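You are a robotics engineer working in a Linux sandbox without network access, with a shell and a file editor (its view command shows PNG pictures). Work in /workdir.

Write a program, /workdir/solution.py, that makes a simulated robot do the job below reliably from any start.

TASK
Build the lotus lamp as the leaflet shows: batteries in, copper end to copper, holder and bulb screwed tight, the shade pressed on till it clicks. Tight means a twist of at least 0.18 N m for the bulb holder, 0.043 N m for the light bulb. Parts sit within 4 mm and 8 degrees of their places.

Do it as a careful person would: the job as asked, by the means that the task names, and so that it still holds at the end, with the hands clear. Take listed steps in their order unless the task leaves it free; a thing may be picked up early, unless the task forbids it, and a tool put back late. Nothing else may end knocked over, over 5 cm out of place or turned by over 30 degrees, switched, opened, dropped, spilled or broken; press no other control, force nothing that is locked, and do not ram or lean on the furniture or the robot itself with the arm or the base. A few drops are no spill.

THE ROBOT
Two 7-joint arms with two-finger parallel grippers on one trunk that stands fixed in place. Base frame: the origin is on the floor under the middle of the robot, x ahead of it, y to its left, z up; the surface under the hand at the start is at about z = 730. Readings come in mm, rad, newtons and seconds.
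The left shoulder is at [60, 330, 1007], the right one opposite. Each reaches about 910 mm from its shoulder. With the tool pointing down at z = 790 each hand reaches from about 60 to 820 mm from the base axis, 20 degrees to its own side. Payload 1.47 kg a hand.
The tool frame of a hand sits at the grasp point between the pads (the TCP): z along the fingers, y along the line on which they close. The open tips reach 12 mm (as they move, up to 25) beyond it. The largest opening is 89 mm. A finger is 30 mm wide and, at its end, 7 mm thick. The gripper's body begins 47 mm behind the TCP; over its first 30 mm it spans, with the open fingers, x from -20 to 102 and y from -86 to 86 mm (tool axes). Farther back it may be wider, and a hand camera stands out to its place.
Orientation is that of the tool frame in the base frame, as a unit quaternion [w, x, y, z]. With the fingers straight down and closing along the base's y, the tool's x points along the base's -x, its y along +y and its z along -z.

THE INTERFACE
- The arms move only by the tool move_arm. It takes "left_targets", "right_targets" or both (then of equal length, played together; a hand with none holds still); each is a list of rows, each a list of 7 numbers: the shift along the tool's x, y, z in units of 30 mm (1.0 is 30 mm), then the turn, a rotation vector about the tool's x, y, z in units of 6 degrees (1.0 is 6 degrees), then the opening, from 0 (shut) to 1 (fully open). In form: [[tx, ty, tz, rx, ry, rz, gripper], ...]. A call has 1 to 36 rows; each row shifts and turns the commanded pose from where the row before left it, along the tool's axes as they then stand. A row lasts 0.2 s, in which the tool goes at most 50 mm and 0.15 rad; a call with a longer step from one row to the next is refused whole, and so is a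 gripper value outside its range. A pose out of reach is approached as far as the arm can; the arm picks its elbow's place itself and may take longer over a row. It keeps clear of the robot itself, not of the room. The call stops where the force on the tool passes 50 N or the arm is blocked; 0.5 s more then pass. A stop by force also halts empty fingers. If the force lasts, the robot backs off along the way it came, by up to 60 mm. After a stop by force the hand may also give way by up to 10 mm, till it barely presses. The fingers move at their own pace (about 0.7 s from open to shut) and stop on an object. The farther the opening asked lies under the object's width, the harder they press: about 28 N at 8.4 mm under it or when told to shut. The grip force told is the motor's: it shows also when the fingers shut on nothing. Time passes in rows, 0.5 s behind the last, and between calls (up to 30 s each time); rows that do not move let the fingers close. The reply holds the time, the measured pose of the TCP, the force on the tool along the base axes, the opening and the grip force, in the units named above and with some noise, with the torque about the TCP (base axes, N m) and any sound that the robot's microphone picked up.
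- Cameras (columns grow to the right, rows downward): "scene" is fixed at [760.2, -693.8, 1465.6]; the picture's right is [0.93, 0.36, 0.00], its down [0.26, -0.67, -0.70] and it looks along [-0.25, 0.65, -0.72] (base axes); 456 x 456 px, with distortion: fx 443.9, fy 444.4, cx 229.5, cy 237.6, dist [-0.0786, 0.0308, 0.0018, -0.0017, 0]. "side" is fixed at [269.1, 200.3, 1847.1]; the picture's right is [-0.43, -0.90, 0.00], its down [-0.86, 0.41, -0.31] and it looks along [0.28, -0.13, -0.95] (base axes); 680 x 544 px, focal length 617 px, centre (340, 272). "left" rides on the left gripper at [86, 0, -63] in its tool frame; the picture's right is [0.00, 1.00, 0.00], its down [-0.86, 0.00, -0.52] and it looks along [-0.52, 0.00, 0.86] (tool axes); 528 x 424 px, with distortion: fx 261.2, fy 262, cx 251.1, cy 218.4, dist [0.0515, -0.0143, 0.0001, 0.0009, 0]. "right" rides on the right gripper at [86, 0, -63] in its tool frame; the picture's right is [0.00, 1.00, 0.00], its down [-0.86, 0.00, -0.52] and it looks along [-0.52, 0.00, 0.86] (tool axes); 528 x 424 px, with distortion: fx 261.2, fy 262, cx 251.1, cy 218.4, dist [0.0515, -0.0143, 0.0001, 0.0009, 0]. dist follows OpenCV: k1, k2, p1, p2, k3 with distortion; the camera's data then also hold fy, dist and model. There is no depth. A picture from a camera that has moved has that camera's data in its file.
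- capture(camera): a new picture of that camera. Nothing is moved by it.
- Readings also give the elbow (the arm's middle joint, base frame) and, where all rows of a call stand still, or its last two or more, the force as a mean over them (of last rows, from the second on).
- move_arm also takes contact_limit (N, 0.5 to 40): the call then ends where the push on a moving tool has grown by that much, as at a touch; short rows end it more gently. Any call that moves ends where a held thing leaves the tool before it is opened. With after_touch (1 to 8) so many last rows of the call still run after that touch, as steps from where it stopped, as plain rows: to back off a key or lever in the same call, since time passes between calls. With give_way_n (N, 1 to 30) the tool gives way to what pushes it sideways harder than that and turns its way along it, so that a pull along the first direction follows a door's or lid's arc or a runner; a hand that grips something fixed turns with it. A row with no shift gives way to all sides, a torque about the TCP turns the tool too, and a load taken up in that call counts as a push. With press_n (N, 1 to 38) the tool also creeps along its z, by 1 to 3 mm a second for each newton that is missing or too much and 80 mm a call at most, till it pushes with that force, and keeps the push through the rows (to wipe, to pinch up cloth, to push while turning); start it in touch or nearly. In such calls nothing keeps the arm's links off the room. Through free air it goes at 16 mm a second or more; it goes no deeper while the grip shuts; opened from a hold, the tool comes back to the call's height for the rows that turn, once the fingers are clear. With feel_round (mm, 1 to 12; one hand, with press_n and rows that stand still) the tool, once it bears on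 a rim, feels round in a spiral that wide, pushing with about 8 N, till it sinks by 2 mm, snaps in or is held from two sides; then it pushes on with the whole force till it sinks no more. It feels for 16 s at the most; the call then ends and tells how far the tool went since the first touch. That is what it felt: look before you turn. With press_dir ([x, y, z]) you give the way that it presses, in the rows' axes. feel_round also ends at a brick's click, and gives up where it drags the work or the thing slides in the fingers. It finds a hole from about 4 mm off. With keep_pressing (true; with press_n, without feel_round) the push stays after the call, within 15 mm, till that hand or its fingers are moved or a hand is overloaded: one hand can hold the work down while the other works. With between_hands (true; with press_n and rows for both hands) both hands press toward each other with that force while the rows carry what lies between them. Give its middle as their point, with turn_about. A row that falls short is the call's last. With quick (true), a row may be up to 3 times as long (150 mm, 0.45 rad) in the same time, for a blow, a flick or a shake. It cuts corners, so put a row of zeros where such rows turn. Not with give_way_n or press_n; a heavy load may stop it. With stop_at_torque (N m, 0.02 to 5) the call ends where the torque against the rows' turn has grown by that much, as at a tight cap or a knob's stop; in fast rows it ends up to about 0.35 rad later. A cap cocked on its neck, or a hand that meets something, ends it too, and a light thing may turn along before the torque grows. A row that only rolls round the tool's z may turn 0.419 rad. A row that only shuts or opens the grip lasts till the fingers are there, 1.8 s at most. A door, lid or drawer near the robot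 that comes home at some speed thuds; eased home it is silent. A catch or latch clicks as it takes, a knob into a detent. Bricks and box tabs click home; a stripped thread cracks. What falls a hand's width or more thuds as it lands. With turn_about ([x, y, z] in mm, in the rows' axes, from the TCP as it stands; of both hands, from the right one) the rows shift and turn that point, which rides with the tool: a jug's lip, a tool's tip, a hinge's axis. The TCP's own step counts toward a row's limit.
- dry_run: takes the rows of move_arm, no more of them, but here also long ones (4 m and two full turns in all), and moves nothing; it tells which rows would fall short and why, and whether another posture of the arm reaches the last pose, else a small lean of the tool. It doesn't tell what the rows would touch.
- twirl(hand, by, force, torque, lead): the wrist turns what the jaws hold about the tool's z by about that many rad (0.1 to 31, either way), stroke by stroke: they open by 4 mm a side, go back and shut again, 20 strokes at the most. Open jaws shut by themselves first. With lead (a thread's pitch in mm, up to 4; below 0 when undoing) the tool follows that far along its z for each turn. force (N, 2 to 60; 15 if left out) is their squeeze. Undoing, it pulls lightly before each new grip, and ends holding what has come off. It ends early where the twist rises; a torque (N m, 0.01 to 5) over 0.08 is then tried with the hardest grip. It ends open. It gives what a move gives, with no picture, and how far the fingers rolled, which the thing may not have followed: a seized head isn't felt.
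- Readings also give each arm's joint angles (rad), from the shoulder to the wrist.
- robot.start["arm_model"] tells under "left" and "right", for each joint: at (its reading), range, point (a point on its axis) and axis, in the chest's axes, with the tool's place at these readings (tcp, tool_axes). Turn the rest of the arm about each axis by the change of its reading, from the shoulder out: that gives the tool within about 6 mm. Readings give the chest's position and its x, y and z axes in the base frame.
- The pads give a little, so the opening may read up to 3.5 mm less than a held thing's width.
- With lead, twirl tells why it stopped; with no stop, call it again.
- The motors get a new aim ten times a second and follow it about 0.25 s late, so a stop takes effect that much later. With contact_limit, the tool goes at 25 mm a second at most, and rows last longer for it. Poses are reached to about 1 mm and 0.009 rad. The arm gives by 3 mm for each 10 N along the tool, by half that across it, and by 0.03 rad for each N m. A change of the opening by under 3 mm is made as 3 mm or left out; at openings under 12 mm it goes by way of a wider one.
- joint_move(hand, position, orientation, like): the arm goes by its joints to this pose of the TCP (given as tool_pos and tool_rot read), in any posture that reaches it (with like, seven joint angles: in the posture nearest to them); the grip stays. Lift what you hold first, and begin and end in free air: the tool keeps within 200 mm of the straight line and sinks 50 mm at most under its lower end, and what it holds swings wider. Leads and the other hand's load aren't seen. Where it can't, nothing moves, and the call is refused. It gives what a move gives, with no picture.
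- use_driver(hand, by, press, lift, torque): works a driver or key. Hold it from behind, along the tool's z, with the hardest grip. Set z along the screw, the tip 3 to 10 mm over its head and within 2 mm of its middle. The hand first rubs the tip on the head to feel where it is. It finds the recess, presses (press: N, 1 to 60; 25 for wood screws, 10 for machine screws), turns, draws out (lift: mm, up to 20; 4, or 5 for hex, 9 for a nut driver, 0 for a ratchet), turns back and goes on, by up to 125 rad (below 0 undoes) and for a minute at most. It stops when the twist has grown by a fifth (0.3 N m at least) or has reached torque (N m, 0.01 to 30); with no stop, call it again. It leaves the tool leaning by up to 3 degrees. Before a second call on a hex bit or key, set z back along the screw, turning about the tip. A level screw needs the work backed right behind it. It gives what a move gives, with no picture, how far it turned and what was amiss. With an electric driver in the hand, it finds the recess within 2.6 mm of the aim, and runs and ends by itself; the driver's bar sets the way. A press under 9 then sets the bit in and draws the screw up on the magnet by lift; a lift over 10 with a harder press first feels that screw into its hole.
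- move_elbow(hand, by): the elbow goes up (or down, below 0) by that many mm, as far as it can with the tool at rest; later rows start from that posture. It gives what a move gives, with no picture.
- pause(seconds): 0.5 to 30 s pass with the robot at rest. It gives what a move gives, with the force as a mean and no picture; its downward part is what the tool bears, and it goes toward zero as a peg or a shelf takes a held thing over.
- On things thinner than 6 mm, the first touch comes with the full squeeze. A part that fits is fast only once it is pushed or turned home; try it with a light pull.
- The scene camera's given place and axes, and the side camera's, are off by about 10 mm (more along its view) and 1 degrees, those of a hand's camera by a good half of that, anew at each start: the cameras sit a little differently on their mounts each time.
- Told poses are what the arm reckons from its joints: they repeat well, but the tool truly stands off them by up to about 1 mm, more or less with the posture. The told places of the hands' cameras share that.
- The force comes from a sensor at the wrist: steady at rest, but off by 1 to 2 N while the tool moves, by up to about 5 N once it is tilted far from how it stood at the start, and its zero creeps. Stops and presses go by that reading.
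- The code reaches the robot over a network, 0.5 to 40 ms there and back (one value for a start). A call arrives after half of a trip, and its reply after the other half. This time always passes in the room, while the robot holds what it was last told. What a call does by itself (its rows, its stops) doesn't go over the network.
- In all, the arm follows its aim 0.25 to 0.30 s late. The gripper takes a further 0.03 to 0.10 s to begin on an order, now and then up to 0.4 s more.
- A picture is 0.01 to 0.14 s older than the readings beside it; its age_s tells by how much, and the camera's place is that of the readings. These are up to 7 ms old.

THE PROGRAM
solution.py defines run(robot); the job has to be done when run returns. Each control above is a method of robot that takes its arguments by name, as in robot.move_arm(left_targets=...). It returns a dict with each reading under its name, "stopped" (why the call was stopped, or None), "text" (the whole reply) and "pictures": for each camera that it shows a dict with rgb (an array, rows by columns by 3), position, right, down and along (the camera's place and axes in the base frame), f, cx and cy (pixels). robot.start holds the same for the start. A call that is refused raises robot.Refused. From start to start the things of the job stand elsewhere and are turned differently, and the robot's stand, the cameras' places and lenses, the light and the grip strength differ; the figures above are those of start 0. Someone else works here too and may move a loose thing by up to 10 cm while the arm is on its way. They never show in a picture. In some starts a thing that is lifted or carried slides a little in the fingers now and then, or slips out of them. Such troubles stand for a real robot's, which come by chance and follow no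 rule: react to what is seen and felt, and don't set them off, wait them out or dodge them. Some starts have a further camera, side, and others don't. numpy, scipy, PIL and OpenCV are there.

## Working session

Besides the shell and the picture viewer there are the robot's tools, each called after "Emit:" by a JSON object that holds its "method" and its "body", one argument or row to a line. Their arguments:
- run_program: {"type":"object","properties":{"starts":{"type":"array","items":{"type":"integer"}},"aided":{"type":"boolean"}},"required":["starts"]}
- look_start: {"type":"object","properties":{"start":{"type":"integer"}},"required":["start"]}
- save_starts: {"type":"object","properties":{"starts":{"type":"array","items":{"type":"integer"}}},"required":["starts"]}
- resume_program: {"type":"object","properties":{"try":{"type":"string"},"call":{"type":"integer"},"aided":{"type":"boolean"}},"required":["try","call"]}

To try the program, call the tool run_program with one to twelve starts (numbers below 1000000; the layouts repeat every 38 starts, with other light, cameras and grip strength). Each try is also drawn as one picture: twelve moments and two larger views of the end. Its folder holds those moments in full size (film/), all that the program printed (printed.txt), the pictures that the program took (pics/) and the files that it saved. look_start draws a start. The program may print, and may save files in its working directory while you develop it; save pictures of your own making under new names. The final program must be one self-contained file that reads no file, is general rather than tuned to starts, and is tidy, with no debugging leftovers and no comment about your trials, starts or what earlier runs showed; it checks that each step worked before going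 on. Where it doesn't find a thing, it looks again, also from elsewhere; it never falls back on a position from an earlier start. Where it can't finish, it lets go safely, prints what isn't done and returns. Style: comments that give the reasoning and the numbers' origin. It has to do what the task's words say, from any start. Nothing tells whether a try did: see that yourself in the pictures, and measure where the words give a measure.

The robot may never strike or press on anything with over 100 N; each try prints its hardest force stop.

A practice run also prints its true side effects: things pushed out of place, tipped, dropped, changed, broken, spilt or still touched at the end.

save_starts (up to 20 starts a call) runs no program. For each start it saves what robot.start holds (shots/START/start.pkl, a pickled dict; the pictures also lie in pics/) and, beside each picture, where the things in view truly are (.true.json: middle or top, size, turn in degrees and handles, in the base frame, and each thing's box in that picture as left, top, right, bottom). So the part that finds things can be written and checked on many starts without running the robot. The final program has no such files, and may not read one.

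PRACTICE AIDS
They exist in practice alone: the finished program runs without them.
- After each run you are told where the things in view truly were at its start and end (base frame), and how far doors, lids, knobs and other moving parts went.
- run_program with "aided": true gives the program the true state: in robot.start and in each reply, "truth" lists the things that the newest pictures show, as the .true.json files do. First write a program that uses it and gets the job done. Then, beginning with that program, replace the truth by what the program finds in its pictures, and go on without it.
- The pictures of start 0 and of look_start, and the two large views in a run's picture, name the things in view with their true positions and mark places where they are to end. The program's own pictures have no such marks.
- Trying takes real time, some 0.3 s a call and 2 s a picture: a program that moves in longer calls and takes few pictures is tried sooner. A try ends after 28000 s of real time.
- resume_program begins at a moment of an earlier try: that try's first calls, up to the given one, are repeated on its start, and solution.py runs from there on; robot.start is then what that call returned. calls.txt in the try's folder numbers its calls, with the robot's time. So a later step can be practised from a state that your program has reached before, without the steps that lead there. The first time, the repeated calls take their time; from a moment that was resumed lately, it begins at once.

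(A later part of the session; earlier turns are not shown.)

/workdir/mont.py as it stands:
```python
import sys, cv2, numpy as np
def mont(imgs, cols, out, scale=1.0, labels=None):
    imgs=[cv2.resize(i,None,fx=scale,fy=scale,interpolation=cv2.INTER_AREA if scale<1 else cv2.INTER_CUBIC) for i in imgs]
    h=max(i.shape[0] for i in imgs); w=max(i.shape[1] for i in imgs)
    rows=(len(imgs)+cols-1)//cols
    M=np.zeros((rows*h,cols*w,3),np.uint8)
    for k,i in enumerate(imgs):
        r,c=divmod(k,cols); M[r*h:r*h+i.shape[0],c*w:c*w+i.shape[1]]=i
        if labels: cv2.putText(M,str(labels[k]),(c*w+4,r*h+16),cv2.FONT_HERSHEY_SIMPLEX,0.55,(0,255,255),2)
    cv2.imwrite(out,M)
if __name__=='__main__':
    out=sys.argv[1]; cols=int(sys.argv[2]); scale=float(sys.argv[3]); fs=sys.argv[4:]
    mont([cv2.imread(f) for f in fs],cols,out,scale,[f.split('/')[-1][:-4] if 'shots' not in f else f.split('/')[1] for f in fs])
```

Emit:
{"method": "run_program", "body": {
  "starts": [0,1],
  "aided": true
}}

```text
start 0: the program ran to its end; ended at 27 s after 23 calls; force stops 0; side effects: none; picture: runs/009_start0/film.png
truly, at the start (base frame, mm): lamp foot middle [555.0, 79.0, 844.0], turned 114.0 degrees; battery middle [384.0, -119.0, 743.0], turned -78.0 degrees; battery middle [397.0, -182.0, 743.0], turned -78.0 degrees; foot cover middle [619.0, -357.0, 756.0], turned 93.0 degrees; stem sleeve middle [601.0, -263.0, 744.0], turned 143.0 degrees; leaf pair middle [657.0, -90.0, 743.0], turned 23.0 degrees; stem sleeve middle [452.0, -219.0, 744.0], turned -13.0 degrees; leaf pair middle [667.0, -179.0, 743.0], turned -168.0 degrees; stem sleeve middle [606.0, -17.0, 738.0], turned -177.0 degrees; calyx middle [466.0, 348.0, 743.0], turned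 173.0 degrees; large petal tier middle [658.0, 482.0, 752.0], turned -62.0 degrees; spacer middle [508.0, 541.0, 740.0], turned 50.0 degrees; medium petal tier middle [593.0, 257.0, 757.0], turned 151.0 degrees; spacer middle [377.0, 260.0, 740.0], turned -16.0 degrees; small petal tier middle [368.0, 474.0, 758.0], turned -39.0 degrees; stamen crown middle [460.0, 267.0, 741.0], turned -97.0 degrees
truly, at the end (base frame, mm): lamp foot middle [475.0, 79.0, 844.0], turned 116.0 degrees; battery middle [384.0, -119.0, 743.0], turned -78.0 degrees; battery middle [397.0, -182.0, 743.0], turned -78.0 degrees; foot cover middle [619.0, -357.0, 756.0], turned 93.0 degrees; stem sleeve middle [601.0, -263.0, 744.0], turned 143.0 degrees; leaf pair middle [657.0, -90.0, 743.0], turned 23.0 degrees; stem sleeve middle [452.0, -219.0, 744.0], turned -13.0 degrees; leaf pair middle [667.0, -179.0, 743.0], turned -168.0 degrees; stem sleeve middle [606.0, -17.0, 738.0], turned -177.0 degrees; calyx middle [466.0, 348.0, 743.0], turned 173.0 degrees; large petal tier middle [658.0, 482.0, 752.0], turned -62.0 degrees; spacer middle [508.0, 541.0, 740.0], turned 50.0 degrees; medium petal tier middle [593.0, 257.0, 757.0], turned 151.0 degrees; spacer middle [377.0, 260.0, 740.0], turned -16.0 degrees; small petal tier middle [368.0, 474.0, 758.0], turned -39.0 degrees; stamen crown middle [460.0, 267.0, 741.0], turned -97.0 degrees
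go left [ 555.   79. 1010.] err [ 1.  -0.3  0.8] 0.26 F [0.1, -0.1, -0.1] gap 36.0 0.1 stop None pics [] t 1.4 []
      TRUE [([555.0, 79.0, 844.0], 114.0, 0)]
go left [555.  79. 945.] err [-1.1  0.2 -1. ] 0.36 F [0.0, 0.0, -0.1] gap 36.0 0.0 stop None pics [] t 5.3 []
      TRUE [([555.0, 79.0, 844.0], 114.0, 0)]
go left [553.9  79.2 944. ] err [ 0.1 -1.1 -0.1] 0.16 F [1.3, -2.6, 0.0] gap 7.6 27.5 stop None pics [] t 6.8 []
go left [555.  79. 955.] err [0.2 1.1 0.5] 0.41 F [-0.2, -0.1, -12.2] gap 7.6 28.2 stop None pics [] t 8.8 []
      TRUE [([557.0, 81.0, 855.0], 115.0, 0)]
go left [475.  79. 955.] err [-0.8  0.8 -1.1] 0.38 F [-0.1, -0.1, -12.4] gap 7.6 28.0 stop None pics [] t 11.2 []
      TRUE [([475.0, 81.0, 854.0], 115.0, 1)]
go left [475.  79. 940.] err [ 0.1 -1.1  5.5] 0.26 F [0.1, -0.2, -12.3] gap 7.6 28.0 stop stopped in row 7 (left hand): the force on the tool changed by as much as was asked; the commanded pose now lies on the row's line, as far along as the tool got pics [] t 13.1 []
      TRUE [([476.0, 79.0, 845.0], 116.0, 1)]
go left [475.1  77.9 945.5] err [ 0.3 -0.3  0.3] 0.00 F [0.2, -0.1, -0.1] gap 35.6 0.0 stop None pics [] t 14.7 []
      TRUE [([475.0, 79.0, 844.0], 116.0, 0)]
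go left [ 475.4   77.6 1015.8] err [-0.2  0.5 -0.5] 0.11 F [0.1, 0.0, -0.2] gap 35.6 0.0 stop None pics [] t 15.7 []
      TRUE [([475.0, 79.0, 844.0], 116.0, 0)]
go left [ 450  300 1010] err [ 0.  -0.4  1.3] 0.36 F [0.2, -0.2, 0.0] gap 35.6 0.1 stop None pics [] t 17.3 []
      TRUE [([475.0, 79.0, 844.0], 116.0, 0)]
go left [ 475.   79. 1010.] err [ 1.5  0.  -0.4] 0.50 F [0.7, -0.5, -0.2] gap 35.6 0.0 stop None pics [] t 18.9 []
      TRUE [([475.0, 79.0, 844.0], 116.0, 0)]
go left [ 450  300 1010] err [ 0.9 -0.9 -1.6] 0.28 F [0.0, -0.1, 0.1] gap 35.6 0.1 stop None pics [] t 21.3 []
      TRUE [([475.0, 79.0, 844.0], 116.0, 0)]
      TRUE [([475.0, 79.0, 844.0], 116.0, 0)]

start 1: the program ran to its end; ended at 27 s after 23 calls; force stops 0; side effects: none; picture: runs/009_start1/film.png
truly, at the start (base frame, mm): lamp foot middle [589.0, 160.0, 844.0], turned 88.0 degrees; battery middle [528.0, 7.0, 743.0], turned -92.0 degrees; battery middle [527.0, -58.0, 743.0], turned -92.0 degrees; foot cover middle [737.0, -210.0, 756.0], turned 180.0 degrees; stem sleeve middle [628.0, -13.0, 744.0], turned 23.0 degrees; leaf pair middle [768.0, -58.0, 743.0], turned 124.0 degrees; stem sleeve middle [546.0, -250.0, 744.0], turned -107.0 degrees; leaf pair middle [687.0, -49.0, 743.0], turned -92.0 degrees; stem sleeve middle [617.0, -278.0, 744.0], turned -152.0 degrees; calyx middle [567.0, 393.0, 743.0], turned -87.0 degrees; large petal tier middle [766.0, 549.0, 752.0], turned -176.0 degrees; spacer middle [612.0, 579.0, 740.0], turned 82.0 degrees; medium petal tier middle [710.0, 340.0, 757.0], turned -87.0 degrees; spacer middle [556.0, 293.0, 740.0], turned -55.0 degrees; small petal tier middle [521.0, 538.0, 758.0], turned -114.0 degrees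; stamen crown middle [455.0, 261.0, 738.0], turned 102.0 degrees
truly, at the end (base frame, mm): lamp foot middle [510.0, 160.0, 844.0], turned 87.0 degrees; battery middle [528.0, 7.0, 743.0], turned -92.0 degrees; battery middle [527.0, -58.0, 743.0], turned -92.0 degrees; foot cover middle [737.0, -210.0, 756.0], turned 180.0 degrees; stem sleeve middle [628.0, -13.0, 744.0], turned 23.0 degrees; leaf pair middle [768.0, -58.0, 743.0], turned 124.0 degrees; stem sleeve middle [546.0, -250.0, 744.0], turned -107.0 degrees; leaf pair middle [687.0, -49.0, 743.0], turned -92.0 degrees; stem sleeve middle [617.0, -278.0, 744.0], turned -152.0 degrees; calyx middle [567.0, 393.0, 743.0], turned -87.0 degrees; large petal tier middle [766.0, 549.0, 752.0], turned -176.0 degrees; spacer middle [612.0, 579.0, 740.0], turned 82.0 degrees; medium petal tier middle [710.0, 340.0, 757.0], turned -87.0 degrees; spacer middle [556.0, 293.0, 740.0], turned -55.0 degrees; small petal tier middle [521.0, 538.0, 758.0], turned -114.0 degrees; stamen crown middle [455.0, 261.0, 738.0], turned 102.0 degrees
go left [ 589.  160. 1010.] err [ 0.9  0.1 -0.8] 0.20 F [0.2, -0.1, -0.6] gap 36.0 0.0 stop None pics [] t 1.7 []
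      TRUE [([589.0, 160.0, 844.0], 88.0, 0)]
go left [589. 160. 945.] err [-1.  -0.6  0.8] 0.26 F [0.0, -0.1, 0.1] gap 36.0 0.0 stop None pics [] t 5.4 []
      TRUE [([589.0, 160.0, 844.0], 88.0, 0)]
go left [588.  159.4 945.8] err [-0.3  1.1 -0.7] 0.70 F [-0.9, 2.6, -0.1] gap 7.6 28.1 stop None pics [] t 7.0 []
go left [589. 160. 955.] err [ 0.2 -0.6  0.7] 0.56 F [0.1, -0.1, -12.4] gap 7.6 28.4 stop None pics [] t 8.9 []
      TRUE [([590.0, 159.0, 855.0], 88.0, 0)]
go left [509. 160. 955.] err [-0.9 -0.7 -0.3] 0.28 F [0.1, 0.0, -12.4] gap 7.6 27.9 stop None pics [] t 11.3 []
      TRUE [([508.0, 159.0, 853.0], 88.0, 1)]
go left [509. 160. 940.] err [ 1.4 -0.3  6.4] 0.49 F [0.2, -0.1, -12.4] gap 7.6 27.7 stop stopped in row 7 (left hand): the force on the tool changed by as much as was asked; the commanded pose now lies on the row's line, as far along as the tool got pics [] t 13.2 []
      TRUE [([511.0, 160.0, 845.0], 87.0, 0)]
go left [510.4 159.7 946.4] err [0.3 0.  0. ] 0.11 F [0.0, -0.1, 0.0] gap 35.6 0.0 stop None pics [] t 14.5 []
      TRUE [([510.0, 160.0, 844.0], 87.0, 0)]
go left [ 510.7  159.7 1016.4] err [ 0.   0.6 -0.2] 0.23 F [0.2, 0.2, 0.1] gap 35.6 0.0 stop None pics [] t 15.5 []
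      TRUE [([510.0, 160.0, 844.0], 87.0, 0)]
go left [ 450  300 1010] err [-0.3 -1.5  0.5] 0.28 F [-0.1, -0.6, -0.1] gap 35.6 0.1 stop None pics [] t 16.9 []
      TRUE [([510.0, 160.0, 844.0], 87.0, 0)]
go left [ 509.  160. 1010.] err [ 0.5  2.  -1.3] 0.26 F [-0.1, -0.1, 0.0] gap 35.6 0.1 stop None pics [] t 19.0 []
      TRUE [([510.0, 160.0, 844.0], 87.0, 0)]
go left [ 450  300 1010] err [ 0.  -2.   1.1] 0.36 F [0.0, 0.1, -0.1] gap 35.6 0.1 stop None pics [] t 21.2 []
      TRUE [([510.0, 160.0, 844.0], 87.0, 0)]
      TRUE [([510.0, 160.0, 844.0], 87.0, 0)]
```

```bash
cd /workdir; cut -c1-150 runs/009_start0/printed.txt; cut -c1-150 runs/010_start1/printed.txt | grep TRUE
```

```text
go left [ 555.   79. 1010.] err [ 1.  -0.3  0.8] 0.26 F [0.1, -0.1, -0.1] gap 36.0 0.1 stop None pics [] t 1.4 []
      TRUE [([555.0, 79.0, 844.0], 114.0, 0)]
go left [555.  79. 945.] err [-1.1  0.2 -1. ] 0.36 F [0.0, 0.0, -0.1] gap 36.0 0.0 stop None pics [] t 5.3 []
      TRUE [([555.0, 79.0, 844.0], 114.0, 0)]
go left [553.9  79.2 944. ] err [ 0.1 -1.1 -0.1] 0.16 F [1.3, -2.6, 0.0] gap 7.6 27.5 stop None pics [] t 6.8 []
go left [555.  79. 955.] err [0.2 1.1 0.5] 0.41 F [-0.2, -0.1, -12.2] gap 7.6 28.2 stop None pics [] t 8.8 []
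      TRUE [([557.0, 81.0, 855.0], 115.0, 0)]
go left [475.  79. 955.] err [-0.8  0.8 -1.1] 0.38 F [-0.1, -0.1, -12.4] gap 7.6 28.0 stop None pics [] t 11.2 []
      TRUE [([475.0, 81.0, 854.0], 115.0, 1)]
go left [475.  79. 940.] err [ 0.1 -1.1  5.5] 0.26 F [0.1, -0.2, -12.3] gap 7.6 28.0 stop stopped in row 7 (left hand): the force on the tool changed 
      TRUE [([476.0, 79.0, 845.0], 116.0, 1)]
go left [475.1  77.9 945.5] err [ 0.3 -0.3  0.3] 0.00 F [0.2, -0.1, -0.1] gap 35.6 0.0 stop None pics [] t 14.7 []
      TRUE [([475.0, 79.0, 844.0], 116.0, 0)]
go left [ 475.4   77.6 1015.8] err [-0.2  0.5 -0.5] 0.11 F [0.1, 0.0, -0.2] gap 35.6 0.0 stop None pics [] t 15.7 []
      TRUE [([475.0, 79.0, 844.0], 116.0, 0)]
go left [ 450  300 1010] err [ 0.  -0.4  1.3] 0.36 F [0.2, -0.2, 0.0] gap 35.6 0.1 stop None pics [] t 17.3 []
      TRUE [([475.0, 79.0, 844.0], 116.0, 0)]
go left [ 475.   79. 1010.] err [ 1.5  0.  -0.4] 0.50 F [0.7, -0.5, -0.2] gap 35.6 0.0 stop None pics [] t 18.9 []
      TRUE [([475.0, 79.0, 844.0], 116.0, 0)]
go left [ 450  300 1010] err [ 0.9 -0.9 -1.6] 0.28 F [0.0, -0.1, 0.1] gap 35.6 0.1 stop None pics [] t 21.3 []
      TRUE [([475.0, 79.0, 844.0], 116.0, 0)]
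      TRUE [([475.0, 79.0, 844.0], 116.0, 0)]cut: runs/010_start1/printed.txt: No such file or directory
```

```bash
cd /workdir; cat > dev/lib1.py <<'EOF'
import numpy as np, cv2, pickle
from scipy.spatial.transform import Rotation as Rot
np.set_printoptions(precision=2, suppress=True, linewidth=150)
def rz(d): return Rot.from_euler('z',d,degrees=True).as_matrix()
def ry(d): return Rot.from_euler('y',d,degrees=True).as_matrix()
def rx(d): return Rot.from_euler('x',d,degrees=True).as_matrix()
R0=np.diag([1.,-1.,-1.])
def tool(psi=0,lean=0): return rz(psi)@ry(-lean)@R0      # lean>0: fingers point to the camera's side, camera up
def q2R(q): return Rot.from_quat([q[1],q[2],q[3],q[0]]).as_matrix()
def R2q(R):
    q=Rot.from_matrix(R).as_quat(); return [float(q[3]),float(q[0]),float(q[1]),float(q[2])]
CAM=np.array([86.,0,-63])
SH={'left':np.array([60,330,1007.]),'right':np.array([60,-330,1007.])}
def split(R):
    z=R[:,2]; ax=np.cross([0,0,-1.],z); s=np.linalg.norm(ax)
    sw=ax/s*np.arctan2(s,-z[2]) if s>1e-9 else np.zeros(3)
    x=Rot.from_rotvec(-sw).apply(R[:,0])
    return sw,np.degrees(np.arctan2(x[1],x[0]))
def wrap(a): return (a+180)%360-180
def heading(h,p): d=np.array(p)[:2]-SH[h][:2]; return np.degrees(np.arctan2(d[1],d[0]))
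class Bot:
    def __init__(s,robot):
        s.r=robot; s.last=dict(robot.start); s.log=[]; s.verbose=True
        s.grip={h:min(1,s.last[h+'_finger_gap']/88.8) if s.last[h+'_finger_force']<5 else 0. for h in SH}
        s.cmd={h:s.pose(h) for h in SH}
    def upd(s,rep):
        s.last.update(rep); return rep
    def pose(s,h): return np.array(s.last[h+'_tool_pos'],float), q2R(s.last[h+'_tool_rot'])
    def path(s,h,p,R,step,rstep,long=True):
        p0,Ra=s.cmd[h]; p=np.array(p,float)
        w0,a0=split(Ra); w1,a1=split(R)
        j7=np.degrees(s.last[h+'_joint angles'][6])
        ref=heading(h,p0)-j7; a0=ref+wrap(a0-ref)
        ref=heading(h,p); b1=ref+wrap(a1-ref)
        a1=b1 if long else a0+wrap(a1-a0)
        n=max(1,int(np.ceil(max(np.linalg.norm(p-p0)/step,np.hypot(np.linalg.norm(w1-w0),np.radians(a1-a0))/rstep))))
        return [(p0+(p-p0)*t,Rot.from_rotvec(w0+(w1-w0)*t).as_matrix()@rz(a0+(a1-a0)*t)@R0) for t in np.arange(1,n+1)/n]
    def go(s,h,p=None,R=None,g=None,step=45,rstep=0.13,still=0,long=True,**kw):
        if p is None: p=s.cmd[h][0]
        if R is None: R=s.cmd[h][1]; long=False
        if g is not None: s.grip[h]=g
        P=s.path(h,p,R,step,rstep,long); P+=[P[-1]]*still
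        while P:
            rows=[]; pa,Ra=s.cmd[h]
            for pb,Rb in P[:36]:
                rows.append([float(v) for v in [*(Ra.T@(pb-pa)/30),*(np.degrees(Rot.from_matrix(Ra.T@Rb).as_rotvec())/6),s.grip[h]]]); pa,Ra=pb,Rb
            rows=[[0. if abs(v)<1e-7 else v for v in r] for r in rows]
            P=P[36:]
            rep=s.upd(s.r.move_arm(**{h+'_targets':rows},**kw)); s.cmd[h]=(pa,Ra)
            if rep['stopped'] or 'out of reach' in rep['text'] or 'press_n' in kw or 'give_way_n' in kw: s.cmd[h]=s.pose(h); break
        s.show(h,rep,p,R)
        return rep
    def show(s,h,rep,p=None,R=None):
        p1,R1=s.pose(h)
        ex=[l for l in rep['text'].split('\n') if not any(k in l for k in ('tool_','elbow','joint angles','joints allow','chest','finger_','wrist_','clock','mean force'))]
        if s.verbose: print(h[0],p1,'e',(p1-p).round(1) if p is not None else '','%.2f'%np.degrees(Rot.from_matrix(R.T@R1).magnitude()) if R is not None else '','F',rep[h+'_wrist_force'],'T',rep[h+'_wrist_torque'],'gap',rep[h+'_finger_gap'],rep[h+'_finger_force'],'j7 %.2f'%rep[h+'_joint angles'][6],'t',rep['clock'],[e[:150] for e in ex] or '')
    def call(s,h,name,**kw):
        rep=s.upd(getattr(s.r,name)(hand=h,**kw)); s.cmd[h]=s.pose(h); s.show(h,rep); return rep
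    def camto(s,h,c,R,**kw): return s.go(h,np.array(c)-R@CAM,R,**kw)
    def cap(s,h,tag=''):
        rep=s.r.capture(camera=h); pic=rep['pictures'][h]
        s.log.append(dict(pic=pic,hand=h,tag=tag,rep={k:v for k,v in rep.items() if k!='pictures'},last={k:v for k,v in s.last.items() if k!='pictures'}))
        return pic
    def truth(s,name=None):
        rep=s.r.capture(camera='side'); T=[t for t in rep['truth'] if name in (None,t['name'])]
        print('      TRUE',name,[(t['centre'],t['yaw'],t['tilt']) for t in T]); return T
    def save(s): pickle.dump(s.log,open('log.pkl','wb'))
EOF
cat > dev/e7.py <<'EOF'
def run(robot):
    b=Bot(robot)
    T=robot.start['truth']
    for h,name in (('left','calyx'),('right','battery')):
        c=np.array([t for t in T if t['name']==name][0]['centre'])
        if h=='right': c=c+[60,-130,0]
        c[0]=min(c[0],540)
        b.go(h,[b.cmd[h][0][0],b.cmd[h][0][1],1060])
        b.go(h,[c[0]-50,c[1],1030],tool(0))
        b.go(h,[c[0]-50,c[1],900],tool(0))
        for g in (1,0.7,0.45,0.22,0.05):
            b.go(h,g=g,still=3); b.cap(h,'f')
        b.grip[h]=1
        for psi,lean,dx,dz in ((0,0,40,900),(0,0,40,840),(60,0,0,880),(120,0,0,880),(-60,0,0,880),(-120,0,0,880),(0,25,0,880),(0,-15,0,880),(-70,25,0,880),(70,25,0,880)):
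            R=tool(psi,lean)
            b.go(h,[c[0]+dx,c[1],dz],R); b.cap(h,'b')
        b.go(h,[400,SH[h][1],1030],tool(0))
    b.save()
    print(b.log[0]['rep'].keys())
    for k in range(12): print('.'*150)
EOF
cat dev/lib1.py dev/e7.py > solution.py
```

```text
(no output)
```

Emit:
{"method": "run_program", "body": {
  "starts": [0,3,8],
  "aided": true
}}

```text
start 0: the program ran to its end; ended at 68 s after 68 calls; force stops 0; side effects: none; picture: runs/010_start0/film.png
truly, at the start (base frame, mm): lamp foot middle [555.0, 79.0, 844.0], turned 114.0 degrees; battery middle [384.0, -119.0, 743.0], turned -78.0 degrees; battery middle [397.0, -182.0, 743.0], turned -78.0 degrees; foot cover middle [619.0, -357.0, 756.0], turned 93.0 degrees; stem sleeve middle [601.0, -263.0, 744.0], turned 143.0 degrees; leaf pair middle [657.0, -90.0, 743.0], turned 23.0 degrees; stem sleeve middle [452.0, -219.0, 744.0], turned -13.0 degrees; leaf pair middle [667.0, -179.0, 743.0], turned -168.0 degrees; stem sleeve middle [606.0, -17.0, 738.0], turned -177.0 degrees; calyx middle [466.0, 348.0, 743.0], turned 173.0 degrees; large petal tier middle [658.0, 482.0, 752.0], turned -62.0 degrees; spacer middle [508.0, 541.0, 740.0], turned 50.0 degrees; medium petal tier middle [593.0, 257.0, 757.0], turned 151.0 degrees; spacer middle [377.0, 260.0, 740.0], turned -16.0 degrees; small petal tier middle [368.0, 474.0, 758.0], turned -39.0 degrees; stamen crown middle [460.0, 267.0, 741.0], turned -97.0 degrees
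truly, at the end (base frame, mm): lamp foot middle [555.0, 79.0, 844.0], turned 114.0 degrees; battery middle [384.0, -119.0, 743.0], turned -78.0 degrees; battery middle [397.0, -182.0, 743.0], turned -78.0 degrees; foot cover middle [619.0, -357.0, 756.0], turned 93.0 degrees; stem sleeve middle [601.0, -263.0, 744.0], turned 143.0 degrees; leaf pair middle [657.0, -90.0, 743.0], turned 23.0 degrees; stem sleeve middle [452.0, -219.0, 744.0], turned -13.0 degrees; leaf pair middle [667.0, -179.0, 743.0], turned -168.0 degrees; stem sleeve middle [606.0, -17.0, 738.0], turned -177.0 degrees; calyx middle [466.0, 348.0, 743.0], turned 173.0 degrees; large petal tier middle [658.0, 482.0, 752.0], turned -62.0 degrees; spacer middle [508.0, 541.0, 740.0], turned 50.0 degrees; medium petal tier middle [593.0, 257.0, 757.0], turned 151.0 degrees; spacer middle [377.0, 260.0, 740.0], turned -16.0 degrees; small petal tier middle [368.0, 474.0, 758.0], turned -39.0 degrees; stamen crown middle [460.0, 267.0, 741.0], turned -97.0 degrees
.01, -0.01] gap 88.8 0.0 j7 2.32 t 52.5 
r [ 444.  -249.8  879.7] e [ 0.  -0.8 -0.3] 0.26 F [-0.2, 0.4, 0.3] T [-0.07, 0.0, -0.03] gap 88.8 0.2 j7 0.74 t 56.5 
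r [ 444.6 -249.3  879.6] e [ 0.6 -0.3 -0.4] 0.24 F [-0.1, 0.0, 0.3] T [0.0, -0.04, -0.01] gap 88.8 0.1 j7 0.12 t 58.3 
r [ 444.5 -249.2  879.7] e [ 0.5 -0.2 -0.3] 0.23 F [-0.4, 0.4, 0.3] T [-0.03, -0.05, -0.01] gap 88.8 0.1 j7 2.05 t 61.1 
r [ 444.1 -249.1  879.5] e [ 0.1 -0.1 -0.5] 0.26 F [0.2, -0.1, 0.4] T [-0.03, 0.03, 0.0] gap 88.8 0.1 j7 -0.87 t 65.7 
r [ 400.2 -330.2 1029.9] e [ 0.2 -0.2 -0.1] 0.11 F [0.0, -0.3, 0.5] T [0.01, -0.01, -0.01] gap 88.8 0.1 j7 0.30 t 68.2 
dict_keys(['stopped', 'text', 'taken', 'truth'])
......................................................................................................................................................
......................................................................................................................................................
......................................................................................................................................................
......................................................................................................................................................
......................................................................................................................................................
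......................................................................................................................................................
......................................................................................................................................................
......................................................................................................................................................
......................................................................................................................................................
......................................................................................................................................................
......................................................................................................................................................
......................................................................................................................................................

start 3: the program ran to its end; ended at 70 s after 68 calls; force stops 0; side effects: none; picture: runs/010_start3/film.png
truly, at the start (base frame, mm): lamp foot middle [568.0, 64.0, 844.0], turned 83.0 degrees; battery middle [443.0, -132.0, 743.0], turned -89.0 degrees; battery middle [445.0, -197.0, 743.0], turned -89.0 degrees; foot cover middle [638.0, -420.0, 756.0], turned 71.0 degrees; stem sleeve middle [656.0, -322.0, 744.0], turned -68.0 degrees; leaf pair middle [679.0, -177.0, 743.0], turned -89.0 degrees; stem sleeve middle [526.0, -105.0, 744.0], turned 0.0 degrees; leaf pair middle [604.0, -179.0, 743.0], turned -89.0 degrees; stem sleeve middle [410.0, -356.0, 744.0], turned 111.0 degrees; calyx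 middle [422.0, 299.0, 743.0], turned -2.0 degrees; large petal tier middle [688.0, 464.0, 752.0], turned 66.0 degrees; spacer middle [548.0, 457.0, 740.0], turned 36.0 degrees; medium petal tier middle [733.0, 273.0, 753.0], turned -83.0 degrees; spacer middle [495.0, 208.0, 740.0], turned 149.0 degrees; small petal tier middle [413.0, 442.0, 758.0], turned 143.0 degrees; stamen crown middle [414.0, 214.0, 741.0], turned -162.0 degrees
truly, at the end (base frame, mm): lamp foot middle [568.0, 64.0, 844.0], turned 83.0 degrees; battery middle [443.0, -132.0, 743.0], turned -89.0 degrees; battery middle [445.0, -197.0, 743.0], turned -89.0 degrees; foot cover middle [638.0, -420.0, 756.0], turned 71.0 degrees; stem sleeve middle [656.0, -322.0, 744.0], turned -68.0 degrees; leaf pair middle [679.0, -177.0, 743.0], turned -89.0 degrees; stem sleeve middle [526.0, -105.0, 744.0], turned 0.0 degrees; leaf pair middle [604.0, -179.0, 743.0], turned -89.0 degrees; stem sleeve middle [410.0, -356.0, 744.0], turned 111.0 degrees; calyx middle [422.0, 299.0, 743.0], turned -2.0 degrees; large petal tier middle [688.0, 464.0, 752.0], turned 66.0 degrees; spacer middle [548.0, 457.0, 740.0], turned 36.0 degrees; medium petal tier middle [733.0, 273.0, 753.0], turned -83.0 degrees; spacer middle [495.0, 208.0, 740.0], turned 149.0 degrees; small petal tier middle [413.0, 442.0, 758.0], turned 143.0 degrees; stamen crown middle [414.0, 214.0, 741.0], turned -162.0 degrees
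 [0.04, 0.0, 0.0] gap 88.8 0.2 j7 2.22 t 54.4 
r [ 502.7 -262.7  879.5] e [-0.3 -0.7 -0.5] 0.26 F [0.1, 0.1, 0.0] T [-0.02, 0.02, 0.0] gap 88.8 0.0 j7 0.54 t 58.4 
r [ 502.7 -262.3  879.7] e [-0.3 -0.3 -0.3] 0.17 F [0.0, 0.0, -0.4] T [0.01, 0.01, 0.0] gap 88.8 0.0 j7 0.00 t 60.2 
r [ 503.3 -261.9  879.5] e [ 0.3  0.1 -0.5] 0.19 F [0.3, -0.2, 0.2] T [0.03, 0.06, -0.02] gap 88.8 0.0 j7 1.91 t 63.0 
r [ 503.7 -262.9  879.9] e [ 0.7 -0.9 -0.1] 0.20 F [-0.2, 0.0, -0.2] T [0.0, -0.02, 0.0] gap 88.3 0.0 j7 -1.66 t 67.6 
r [ 400.2 -331.  1029.6] e [ 0.2 -1.  -0.4] 0.43 F [0.1, 0.3, -0.4] T [-0.05, 0.01, -0.01] gap 88.8 0.1 j7 0.20 t 70.2 
dict_keys(['stopped', 'text', 'taken', 'truth'])
......................................................................................................................................................
......................................................................................................................................................
......................................................................................................................................................
......................................................................................................................................................
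......................................................................................................................................................
......................................................................................................................................................
......................................................................................................................................................
......................................................................................................................................................
......................................................................................................................................................
......................................................................................................................................................
......................................................................................................................................................
......................................................................................................................................................

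start 8: the program ran to its end; ended at 69 s after 68 calls; force stops 0; side effects: none; picture: runs/010_start8/film.png
truly, at the start (base frame, mm): lamp foot middle [520.0, 156.0, 844.0], turned 56.0 degrees; battery middle [440.0, -19.0, 743.0], turned -90.0 degrees; battery middle [440.0, -84.0, 743.0], turned -90.0 degrees; foot cover middle [668.0, -320.0, 754.0], turned -56.0 degrees; stem sleeve middle [521.0, -196.0, 744.0], turned 165.0 degrees; leaf pair middle [693.0, -41.0, 743.0], turned -81.0 degrees; stem sleeve middle [382.0, 17.0, 741.0], turned -116.0 degrees; leaf pair middle [559.0, 3.0, 743.0], turned -26.0 degrees; stem sleeve middle [438.0, -123.0, 744.0], turned -125.0 degrees; calyx middle [484.0, 392.0, 743.0], turned -81.0 degrees; large petal tier middle [623.0, 567.0, 752.0], turned -133.0 degrees; spacer middle [560.0, 426.0, 740.0], turned 129.0 degrees; medium petal tier middle [724.0, 335.0, 753.0], turned -80.0 degrees; spacer middle [604.0, 287.0, 738.0], turned -29.0 degrees; small petal tier middle [424.0, 574.0, 758.0], turned -31.0 degrees; stamen crown middle [383.0, 468.0, 741.0], turned -9.0 degrees
truly, at the end (base frame, mm): lamp foot middle [520.0, 156.0, 844.0], turned 56.0 degrees; battery middle [440.0, -19.0, 743.0], turned -90.0 degrees; battery middle [440.0, -84.0, 743.0], turned -90.0 degrees; foot cover middle [668.0, -320.0, 754.0], turned -56.0 degrees; stem sleeve middle [521.0, -196.0, 744.0], turned 165.0 degrees; leaf pair middle [693.0, -41.0, 743.0], turned -81.0 degrees; stem sleeve middle [382.0, 17.0, 741.0], turned -116.0 degrees; leaf pair middle [559.0, 3.0, 743.0], turned -26.0 degrees; stem sleeve middle [438.0, -123.0, 744.0], turned -125.0 degrees; calyx middle [484.0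, 392.0, 743.0], turned -81.0 degrees; large petal tier middle [623.0, 567.0, 752.0], turned -133.0 degrees; spacer middle [560.0, 426.0, 740.0], turned 129.0 degrees; medium petal tier middle [724.0, 335.0, 753.0], turned -80.0 degrees; spacer middle [604.0, 287.0, 738.0], turned -29.0 degrees; small petal tier middle [424.0, 574.0, 758.0], turned -31.0 degrees; stamen crown middle [383.0, 468.0, 741.0], turned -9.0 degrees
02, 0.0] gap 88.9 0.1 j7 2.17 t 53.1 
r [ 499.5 -148.8  879.2] e [-0.5  0.2 -0.8] 0.07 F [-0.2, 0.0, -0.2] T [0.01, -0.02, 0.02] gap 88.9 0.1 j7 1.04 t 57.1 
r [ 499.1 -148.9  878.9] e [-0.9  0.1 -1.1] 0.35 F [-0.3, -0.2, 0.1] T [0.03, -0.04, -0.01] gap 88.9 0.0 j7 0.02 t 59.0 
r [ 499.8 -149.6  879.2] e [-0.2 -0.6 -0.8] 0.11 F [0.1, -0.5, 0.0] T [0.08, 0.03, 0.0] gap 88.9 0.0 j7 1.39 t 61.9 
r [ 499.6 -149.2  879.5] e [-0.4 -0.2 -0.5] 0.28 F [-0.3, -0.3, -0.4] T [0.05, -0.04, -0.02] gap 88.9 0.0 j7 -1.50 t 66.5 
r [ 400.1 -330.9 1029.4] e [ 0.1 -0.9 -0.6] 0.49 F [-0.6, -0.1, -0.1] T [0.01, -0.08, 0.0] gap 88.9 0.1 j7 0.27 t 69.2 
dict_keys(['stopped', 'text', 'taken', 'truth'])
......................................................................................................................................................
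......................................................................................................................................................
......................................................................................................................................................
......................................................................................................................................................
......................................................................................................................................................
......................................................................................................................................................
......................................................................................................................................................
......................................................................................................................................................
......................................................................................................................................................
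......................................................................................................................................................
......................................................................................................................................................
......................................................................................................................................................
```

```bash
cd /workdir; ls runs; cut -c1-200 runs/010_start0/printed.txt | head -42
```

```text
003_start5
004_start0
005_start0
006_start0
007_start0
008_start0
009_start0
009_start1
010_start0
010_start3
010_start8
l [ 483.1  228.1 1060.7] e [ 0.4 -0.7  0.7] 0.11 F [-0.1, -0.4, 0.0] T [0.03, -0.03, 0.0] gap 88.8 0.1 j7 -2.55 t 1.0 
l [ 457.   274.8 1047.7] e [ 41.  -73.2  17.7] 109.95 F [0.1, 0.0, -0.2] T [-0.01, 0.0, 0.01] gap 88.8 0.0 j7 -3.06 t 3.8 ['left hand out of reach, approached as far as the arm can: row 11 (row 11: jo
l [ 456.5  275.3 1048.7] e [ 40.5 -72.7 148.7] 109.95 F [-0.1, 0.0, -0.2] T [-0.01, -0.02, 0.01] gap 88.8 0.1 j7 -3.06 t 4.6 ['left hand out of reach, approached as far as the arm can: row 1 (row 1: j
l [ 456.5  275.3 1048.6] e [ 0.   0.  -0.1] 0.00 F [0.1, -0.1, -0.2] T [0.01, 0.0, 0.01] gap 88.8 0.0 j7 -3.06 t 5.9 
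l [ 456.5  275.3 1048.6] e [ 0.   0.  -0.1] 0.00 F [0.0, 0.0, -0.1] T [0.0, 0.0, 0.02] gap 62.0 0.1 j7 -3.06 t 7.5 
l [ 456.5  275.3 1048.7] e [0. 0. 0.] 0.00 F [0.0, -0.2, 0.0] T [0.01, -0.01, 0.01] gap 39.9 0.0 j7 -3.06 t 9.1 
l [ 456.5  275.3 1048.6] e [ 0.   0.  -0.1] 0.00 F [0.0, 0.0, 0.0] T [-0.01, -0.01, 0.01] gap 20.1 0.2 j7 -3.06 t 10.7 
l [ 456.5  275.3 1048.6] e [ 0.   0.  -0.1] 0.00 F [0.0, -0.2, -0.1] T [0.02, -0.02, 0.01] gap 4.0 0.1 j7 -3.06 t 12.3 
l [ 456.5  275.3 1048.7] e [-49.5 -72.7 148.7] 109.95 F [0.1, -0.2, 0.0] T [0.01, 0.01, 0.01] gap 88.8 0.0 j7 -3.06 t 13.7 ['left hand out of reach, approached as far as the arm can: row 1 (row 1: joi
l [ 456.5  275.3 1048.6] e [-49.5 -72.7 208.6] 109.95 F [0.1, -0.1, -0.1] T [0.01, 0.0, 0.02] gap 88.8 0.0 j7 -3.06 t 14.4 ['left hand out of reach, approached as far as the arm can: row 1 (row 1: joi
l [ 456.5  275.3 1048.6] e [ -9.5 -72.7 168.6] 49.95 F [0.3, -0.2, 0.0] T [0.02, 0.03, 0.01] gap 88.8 0.0 j7 -3.06 t 15.2 ['left hand out of reach, approached as far as the arm can: row 1 (row 1: join
l [ 457.2  276.8 1045.4] e [ -8.8 -71.2 165.4] 10.05 F [0.1, 0.0, -0.1] T [-0.01, 0.01, 0.0] gap 88.8 0.1 j7 -3.06 t 16.0 ["left hand out of reach, approached as far as the arm can: row 1 (row 1: the 
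l [ 457.1  276.8 1045.6] e [ -8.9 -71.2 165.6] 169.95 F [0.1, -0.1, 0.0] T [0.0, 0.01, 0.01] gap 88.8 0.0 j7 -3.06 t 16.8 ['left hand out of reach, approached as far as the arm can: row 1 (row 1: join
l [ 457.1  276.8 1045.5] e [ -8.9 -71.2 165.5] 130.05 F [0.3, -0.2, 0.1] T [0.02, 0.04, 0.0] gap 88.8 0.2 j7 -3.06 t 17.6 ['left hand out of reach, approached as far as the arm can: row 1 (row 1: join
l [ 457.1  276.8 1045.5] e [ -8.9 -71.2 165.5] 111.81 F [0.0, -0.1, 0.0] T [0.01, 0.0, 0.01] gap 88.8 0.0 j7 -3.06 t 18.4 ['left hand out of reach, approached as far as the arm can: row 1 (row 1: join
l [ 457.1  276.8 1045.5] e [ -8.9 -71.2 165.5] 110.65 F [0.1, -0.2, 0.1] T [0.03, 0.01, 0.0] gap 88.8 0.1 j7 -3.06 t 19.2 ['left hand out of reach, approached as far as the arm can: row 1 (row 1: join
l [ 457.1  276.8 1045.5] e [ -8.9 -71.2 165.5] 179.93 F [0.1, -0.1, -0.1] T [0.02, 0.01, 0.0] gap 88.8 0.0 j7 -3.06 t 20.0 ['left hand out of reach, approached as far as the arm can: row 1 (row 1: joi
l [ 457.1  276.8 1045.5] e [ -8.9 -71.2 165.5] 46.80 F [0.0, -0.1, 0.2] T [0.01, 0.0, 0.01] gap 88.8 0.0 j7 -3.06 t 20.8 ['left hand out of reach, approached as far as the arm can: row 1 (row 1: joint
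l [ 457.1  276.8 1045.5] e [ 57.1 -53.2  15.5] 109.95 F [0.1, -0.1, 0.1] T [0.01, 0.01, 0.01] gap 88.8 0.0 j7 -3.06 t 21.6 ['left hand out of reach, approached as far as the arm can: row 1 (row 1: joi
r [ 408.4 -216.7 1060.2] e [-0.3 -0.3  0.2] 0.00 F [-0.1, 0.3, 0.5] T [-0.05, -0.02, -0.01] gap 88.8 0.1 j7 -2.42 t 22.3 
r [ 393.9 -249.  1029.6] e [-0.1  0.  -0.4] 0.38 F [-0.3, 0.4, 0.5] T [-0.05, -0.05, -0.01] gap 88.8 0.1 j7 0.38 t 27.9 
r [ 394.  -249.3  900.4] e [ 0.  -0.3  0.4] 0.28 F [-0.1, 0.2, 0.6] T [-0.04, -0.04, -0.02] gap 88.8 0.1 j7 0.36 t 29.1 
r [ 394.  -249.3  900. ] e [ 0.  -0.3  0. ] 0.20 F [-0.1, 0.0, 0.4] T [0.0, -0.03, 0.0] gap 88.8 0.1 j7 0.36 t 30.5 
r [ 394.  -249.3  900. ] e [ 0.  -0.3  0. ] 0.20 F [-0.2, 0.0, 0.4] T [-0.01, -0.04, 0.0] gap 62.0 0.1 j7 0.36 t 32.3 
r [ 394.  -249.3  900. ] e [ 0.  -0.3  0. ] 0.20 F [-0.1, -0.1, 0.5] T [0.01, -0.02, 0.0] gap 39.9 0.0 j7 0.36 t 33.9 
r [ 394.  -249.3  900. ] e [ 0.  -0.3  0. ] 0.20 F [-0.1, 0.1, 0.5] T [-0.01, -0.02, 0.0] gap 20.1 0.0 j7 0.36 t 35.5 
r [ 394.  -249.3  900. ] e [ 0.  -0.3  0. ] 0.20 F [-0.1, 0.0, 0.4] T [0.0, -0.03, 0.0] gap 4.0 0.1 j7 0.36 t 37.0 
r [ 484.5 -248.8  899.5] e [ 0.5  0.2 -0.5] 0.43 F [-0.2, 0.2, 0.4] T [-0.04, -0.03, -0.01] gap 88.8 0.1 j7 0.21 t 38.6 
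r [ 483.4 -249.5  840. ] e [-0.6 -0.5  0. ] 0.40 F [-0.4, 0.0, 0.3] T [-0.01, -0.07, -0.01] gap 88.8 0.1 j7 0.16 t 39.7 
r [ 444.1 -248.9  879.2] e [ 0.1  0.1 -0.8] 0.34 F [-0.2, 0.2, 0.5] T [-0.02, -0.03, -0.01] gap 88.8 0.0 j7 -0.78 t 42.1 
r [ 444.6 -249.2  879.2] e [ 0.6 -0.2 -0.8] 0.25 F [-0.1, 0.1, 0.3] T [-0.01, -0.01, 0.0] gap 88.8 0.1 j7 -1.80 t 44.5 
r [ 444.3 -249.   879.3] e [ 0.3  0.  -0.7] 0.25 F [-0.1, 0.0, 0.3] T [-0.02, -0.03, 0.0] gap 88.8 0.0 j7 1.29 t 50.1 
r [ 444.4 -249.6  879.5] e [ 0.4 -0.6 -0.5] 0.11 F [0.1, 0.1, 0.3] T [-0.02, 0.01, -0.01] gap 88.8 0.0 j7 2.32 t 52.5 
r [ 444.  -249.8  879.7] e [ 0.  -0.8 -0.3] 0.26 F [-0.2, 0.4, 0.3] T [-0.07, 0.0, -0.03] gap 88.8 0.2 j7 0.74 t 56.5 
r [ 444.6 -249.3  879.6] e [ 0.6 -0.3 -0.4] 0.24 F [-0.1, 0.0, 0.3] T [0.0, -0.04, -0.01] gap 88.8 0.1 j7 0.12 t 58.3 
r [ 444.5 -249.2  879.7] e [ 0.5 -0.2 -0.3] 0.23 F [-0.4, 0.4, 0.3] T [-0.03, -0.05, -0.01] gap 88.8 0.1 j7 2.05 t 61.1 
r [ 444.1 -249.1  879.5] e [ 0.1 -0.1 -0.5] 0.26 F [0.2, -0.1, 0.4] T [-0.03, 0.03, 0.0] gap 88.8 0.1 j7 -0.87 t 65.7 
r [ 400.2 -330.2 1029.9] e [ 0.2 -0.2 -0.1] 0.11 F [0.0, -0.3, 0.5] T [0.01, -0.01, -0.01] gap 88.8 0.1 j7 0.30 t 68.2 
dict_keys(['stopped', 'text', 'taken', 'truth'])
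......................................................................................................................................................
......................................................................................................................................................
......................................................................................................................................................
```

```bash
cd /workdir; sed -i "s/ref=heading(h,p0)-j7; /ref=heading(h,p0)+(j7 if h=='left' else -j7); /" dev/lib1.py
cat > ba.py <<'EOF'
import pickle,sys,numpy as np,cv2
from scipy.spatial.transform import Rotation as Rot
from scipy.optimize import least_squares
from scipy.sparse import lil_matrix
np.set_printoptions(precision=3,suppress=True,linewidth=150)
def q2R(q): return Rot.from_quat([q[1],q[2],q[3],q[0]]).as_matrix()
def Kof(c): return np.array([[c['f'],0,c['cx']],[0,c['fy'],c['cy']],[0,0,1]])
def load(run,h):
    return [e for e in pickle.load(open(f'runs/{run}/log.pkl','rb')) if e['hand']==h]
def nominal(L,h):
    ts=[];Rs=[]
    for e in L:
        c=e['pic']; p=np.array(e['last'][h+'_tool_pos']); R=q2R(e['last'][h+'_tool_rot'])
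        ts.append(R.T@(c['position']-p)); Rs.append(R.T@np.array([c['right'],c['down'],c['along']]).T)
    return np.mean(ts,0),Rot.from_matrix(Rs).mean().as_matrix(),np.std(ts,0)
def ba(run,h):
    L=load(run,h); t0,R0,sd=nominal(L,h)
    L=[e for e in L if e['tag']=='b']
    sift=cv2.SIFT_create(contrastThreshold=0.015)
    F=[]
    for e in L:
        c=e['pic']; g=cv2.cvtColor(c['rgb'],cv2.COLOR_RGB2GRAY)
        m=np.full(g.shape,255,np.uint8); m[260:,:170]=0; m[260:,340:]=0
        k,d=sift.detectAndCompute(g,m)
        uv=np.array([x.pt for x in k])-0.25
        n=cv2.undistortPoints(uv.reshape(-1,1,2),Kof(c),np.array(c['dist'],float)).reshape(-1,2)
        Rc=np.array([c['right'],c['down'],c['along']]).T; U,_,V=np.linalg.svd(Rc)
        F.append((np.c_[n,np.ones(len(n))],d,np.array(c['position']),U@V))
    pairs=[]
    bf=cv2.BFMatcher()
    for i in range(len(F)):
        for j in range(i):
            for a,b in bf.knnMatch(F[i][1],F[j][1],2):
                if a.distance<0.7*b.distance: pairs.append((i,j,*F[i][0][a.queryIdx],*F[j][0][a.trainIdx]))
    P=np.array(pairs); I=P[:,0].astype(int); J=P[:,1].astype(int)
    C=np.array([f[2] for f in F]); RR=np.array([f[3] for f in F])
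    def res(x,full=False):
        dR=Rot.from_rotvec(np.radians(x[3:6])).as_matrix()
        c=C+RR@x[:3]; R=RR@dR
        a=np.einsum('nij,nj->ni',R[I],P[:,2:5]); b=np.einsum('nij,nj->ni',R[J],P[:,5:8])
        a/=np.linalg.norm(a,axis=1)[:,None]; b/=np.linalg.norm(b,axis=1)[:,None]
        t=c[J]-c[I]; t/=np.linalg.norm(t,axis=1)[:,None]
        na=np.cross(t,a); nb=np.cross(t,b)
        return 261*np.einsum('ni,ni->n',na,b)/np.sqrt((na**2).sum(1)+(nb**2).sum(1))
    x=np.zeros(6)
    for sc in (5,2,0.7,0.3): s=least_squares(res,x,loss='cauchy',f_scale=sc); x=s.x
    r=res(x); ok=abs(r)<1
    cov=np.linalg.inv(s.jac.T@s.jac)*0.3**2
    t=t0+R0@x[:3]; R=R0@Rot.from_rotvec(np.radians(x[3:])).as_matrix()
    print(run,h,'nom',t0,'n',len(r),ok.sum(),'rms',r[ok].std().round(2),'x',x,'sd',np.sqrt(np.diag(cov)),'t',t)
    return t,R,t0,R0
if __name__=='__main__':
    out={}
    for a in sys.argv[1:]:
        run,h=a.split(':'); out[(run,h)]=ba(run,h)
    print(out[(run,h)][3], Rot.from_matrix(out[(run,h)][3]).as_euler('xyz',degrees=True))
    pickle.dump(out,open('tmp/ba.pkl','wb'))
EOF
python3 ba.py 010_start0:right 010_start3:right 010_start8:right
python3 - <<'EOF'
from ba import *
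from mont import mont
L=[e for e in load('010_start0','right') if e['tag']=='f']
mont([(255*(e['pic']['rgb'][200:,:,::-1]/255.)**0.5).astype(np.uint8) for e in L[::2]],1,'tmp/a.png',2.2)
EOF
```

```text
010_start0 right nom [ 86.423  -0.139 -62.775] n 725 273 rms 0.45 x [-2.293  4.602  7.982  0.698  0.541 -0.063] sd [0.271 0.392 0.375 0.081 0.065 0.054] t [ 78.357  -2.421 -58.317]
010_start3 right nom [ 85.921  -0.027 -62.702] n 864 336 rms 0.41 x [-2.561 -2.364 -7.385  0.187 -0.069 -0.413] sd [0.206 0.405 0.539 0.076 0.045 0.051] t [ 91.761  -2.589 -67.803]
010_start8 right nom [ 86.426   0.175 -62.806] n 877 350 rms 0.46 x [ 2.645  1.545  5.487 -0.306 -0.459  0.35 ] sd [0.192 0.364 0.427 0.089 0.044 0.047] t [ 82.268   2.82  -58.908]
[[-0.    -0.856 -0.517]
 [ 1.    -0.     0.   ]
 [-0.    -0.517  0.856]] [-31.118   0.017  90.009]
```

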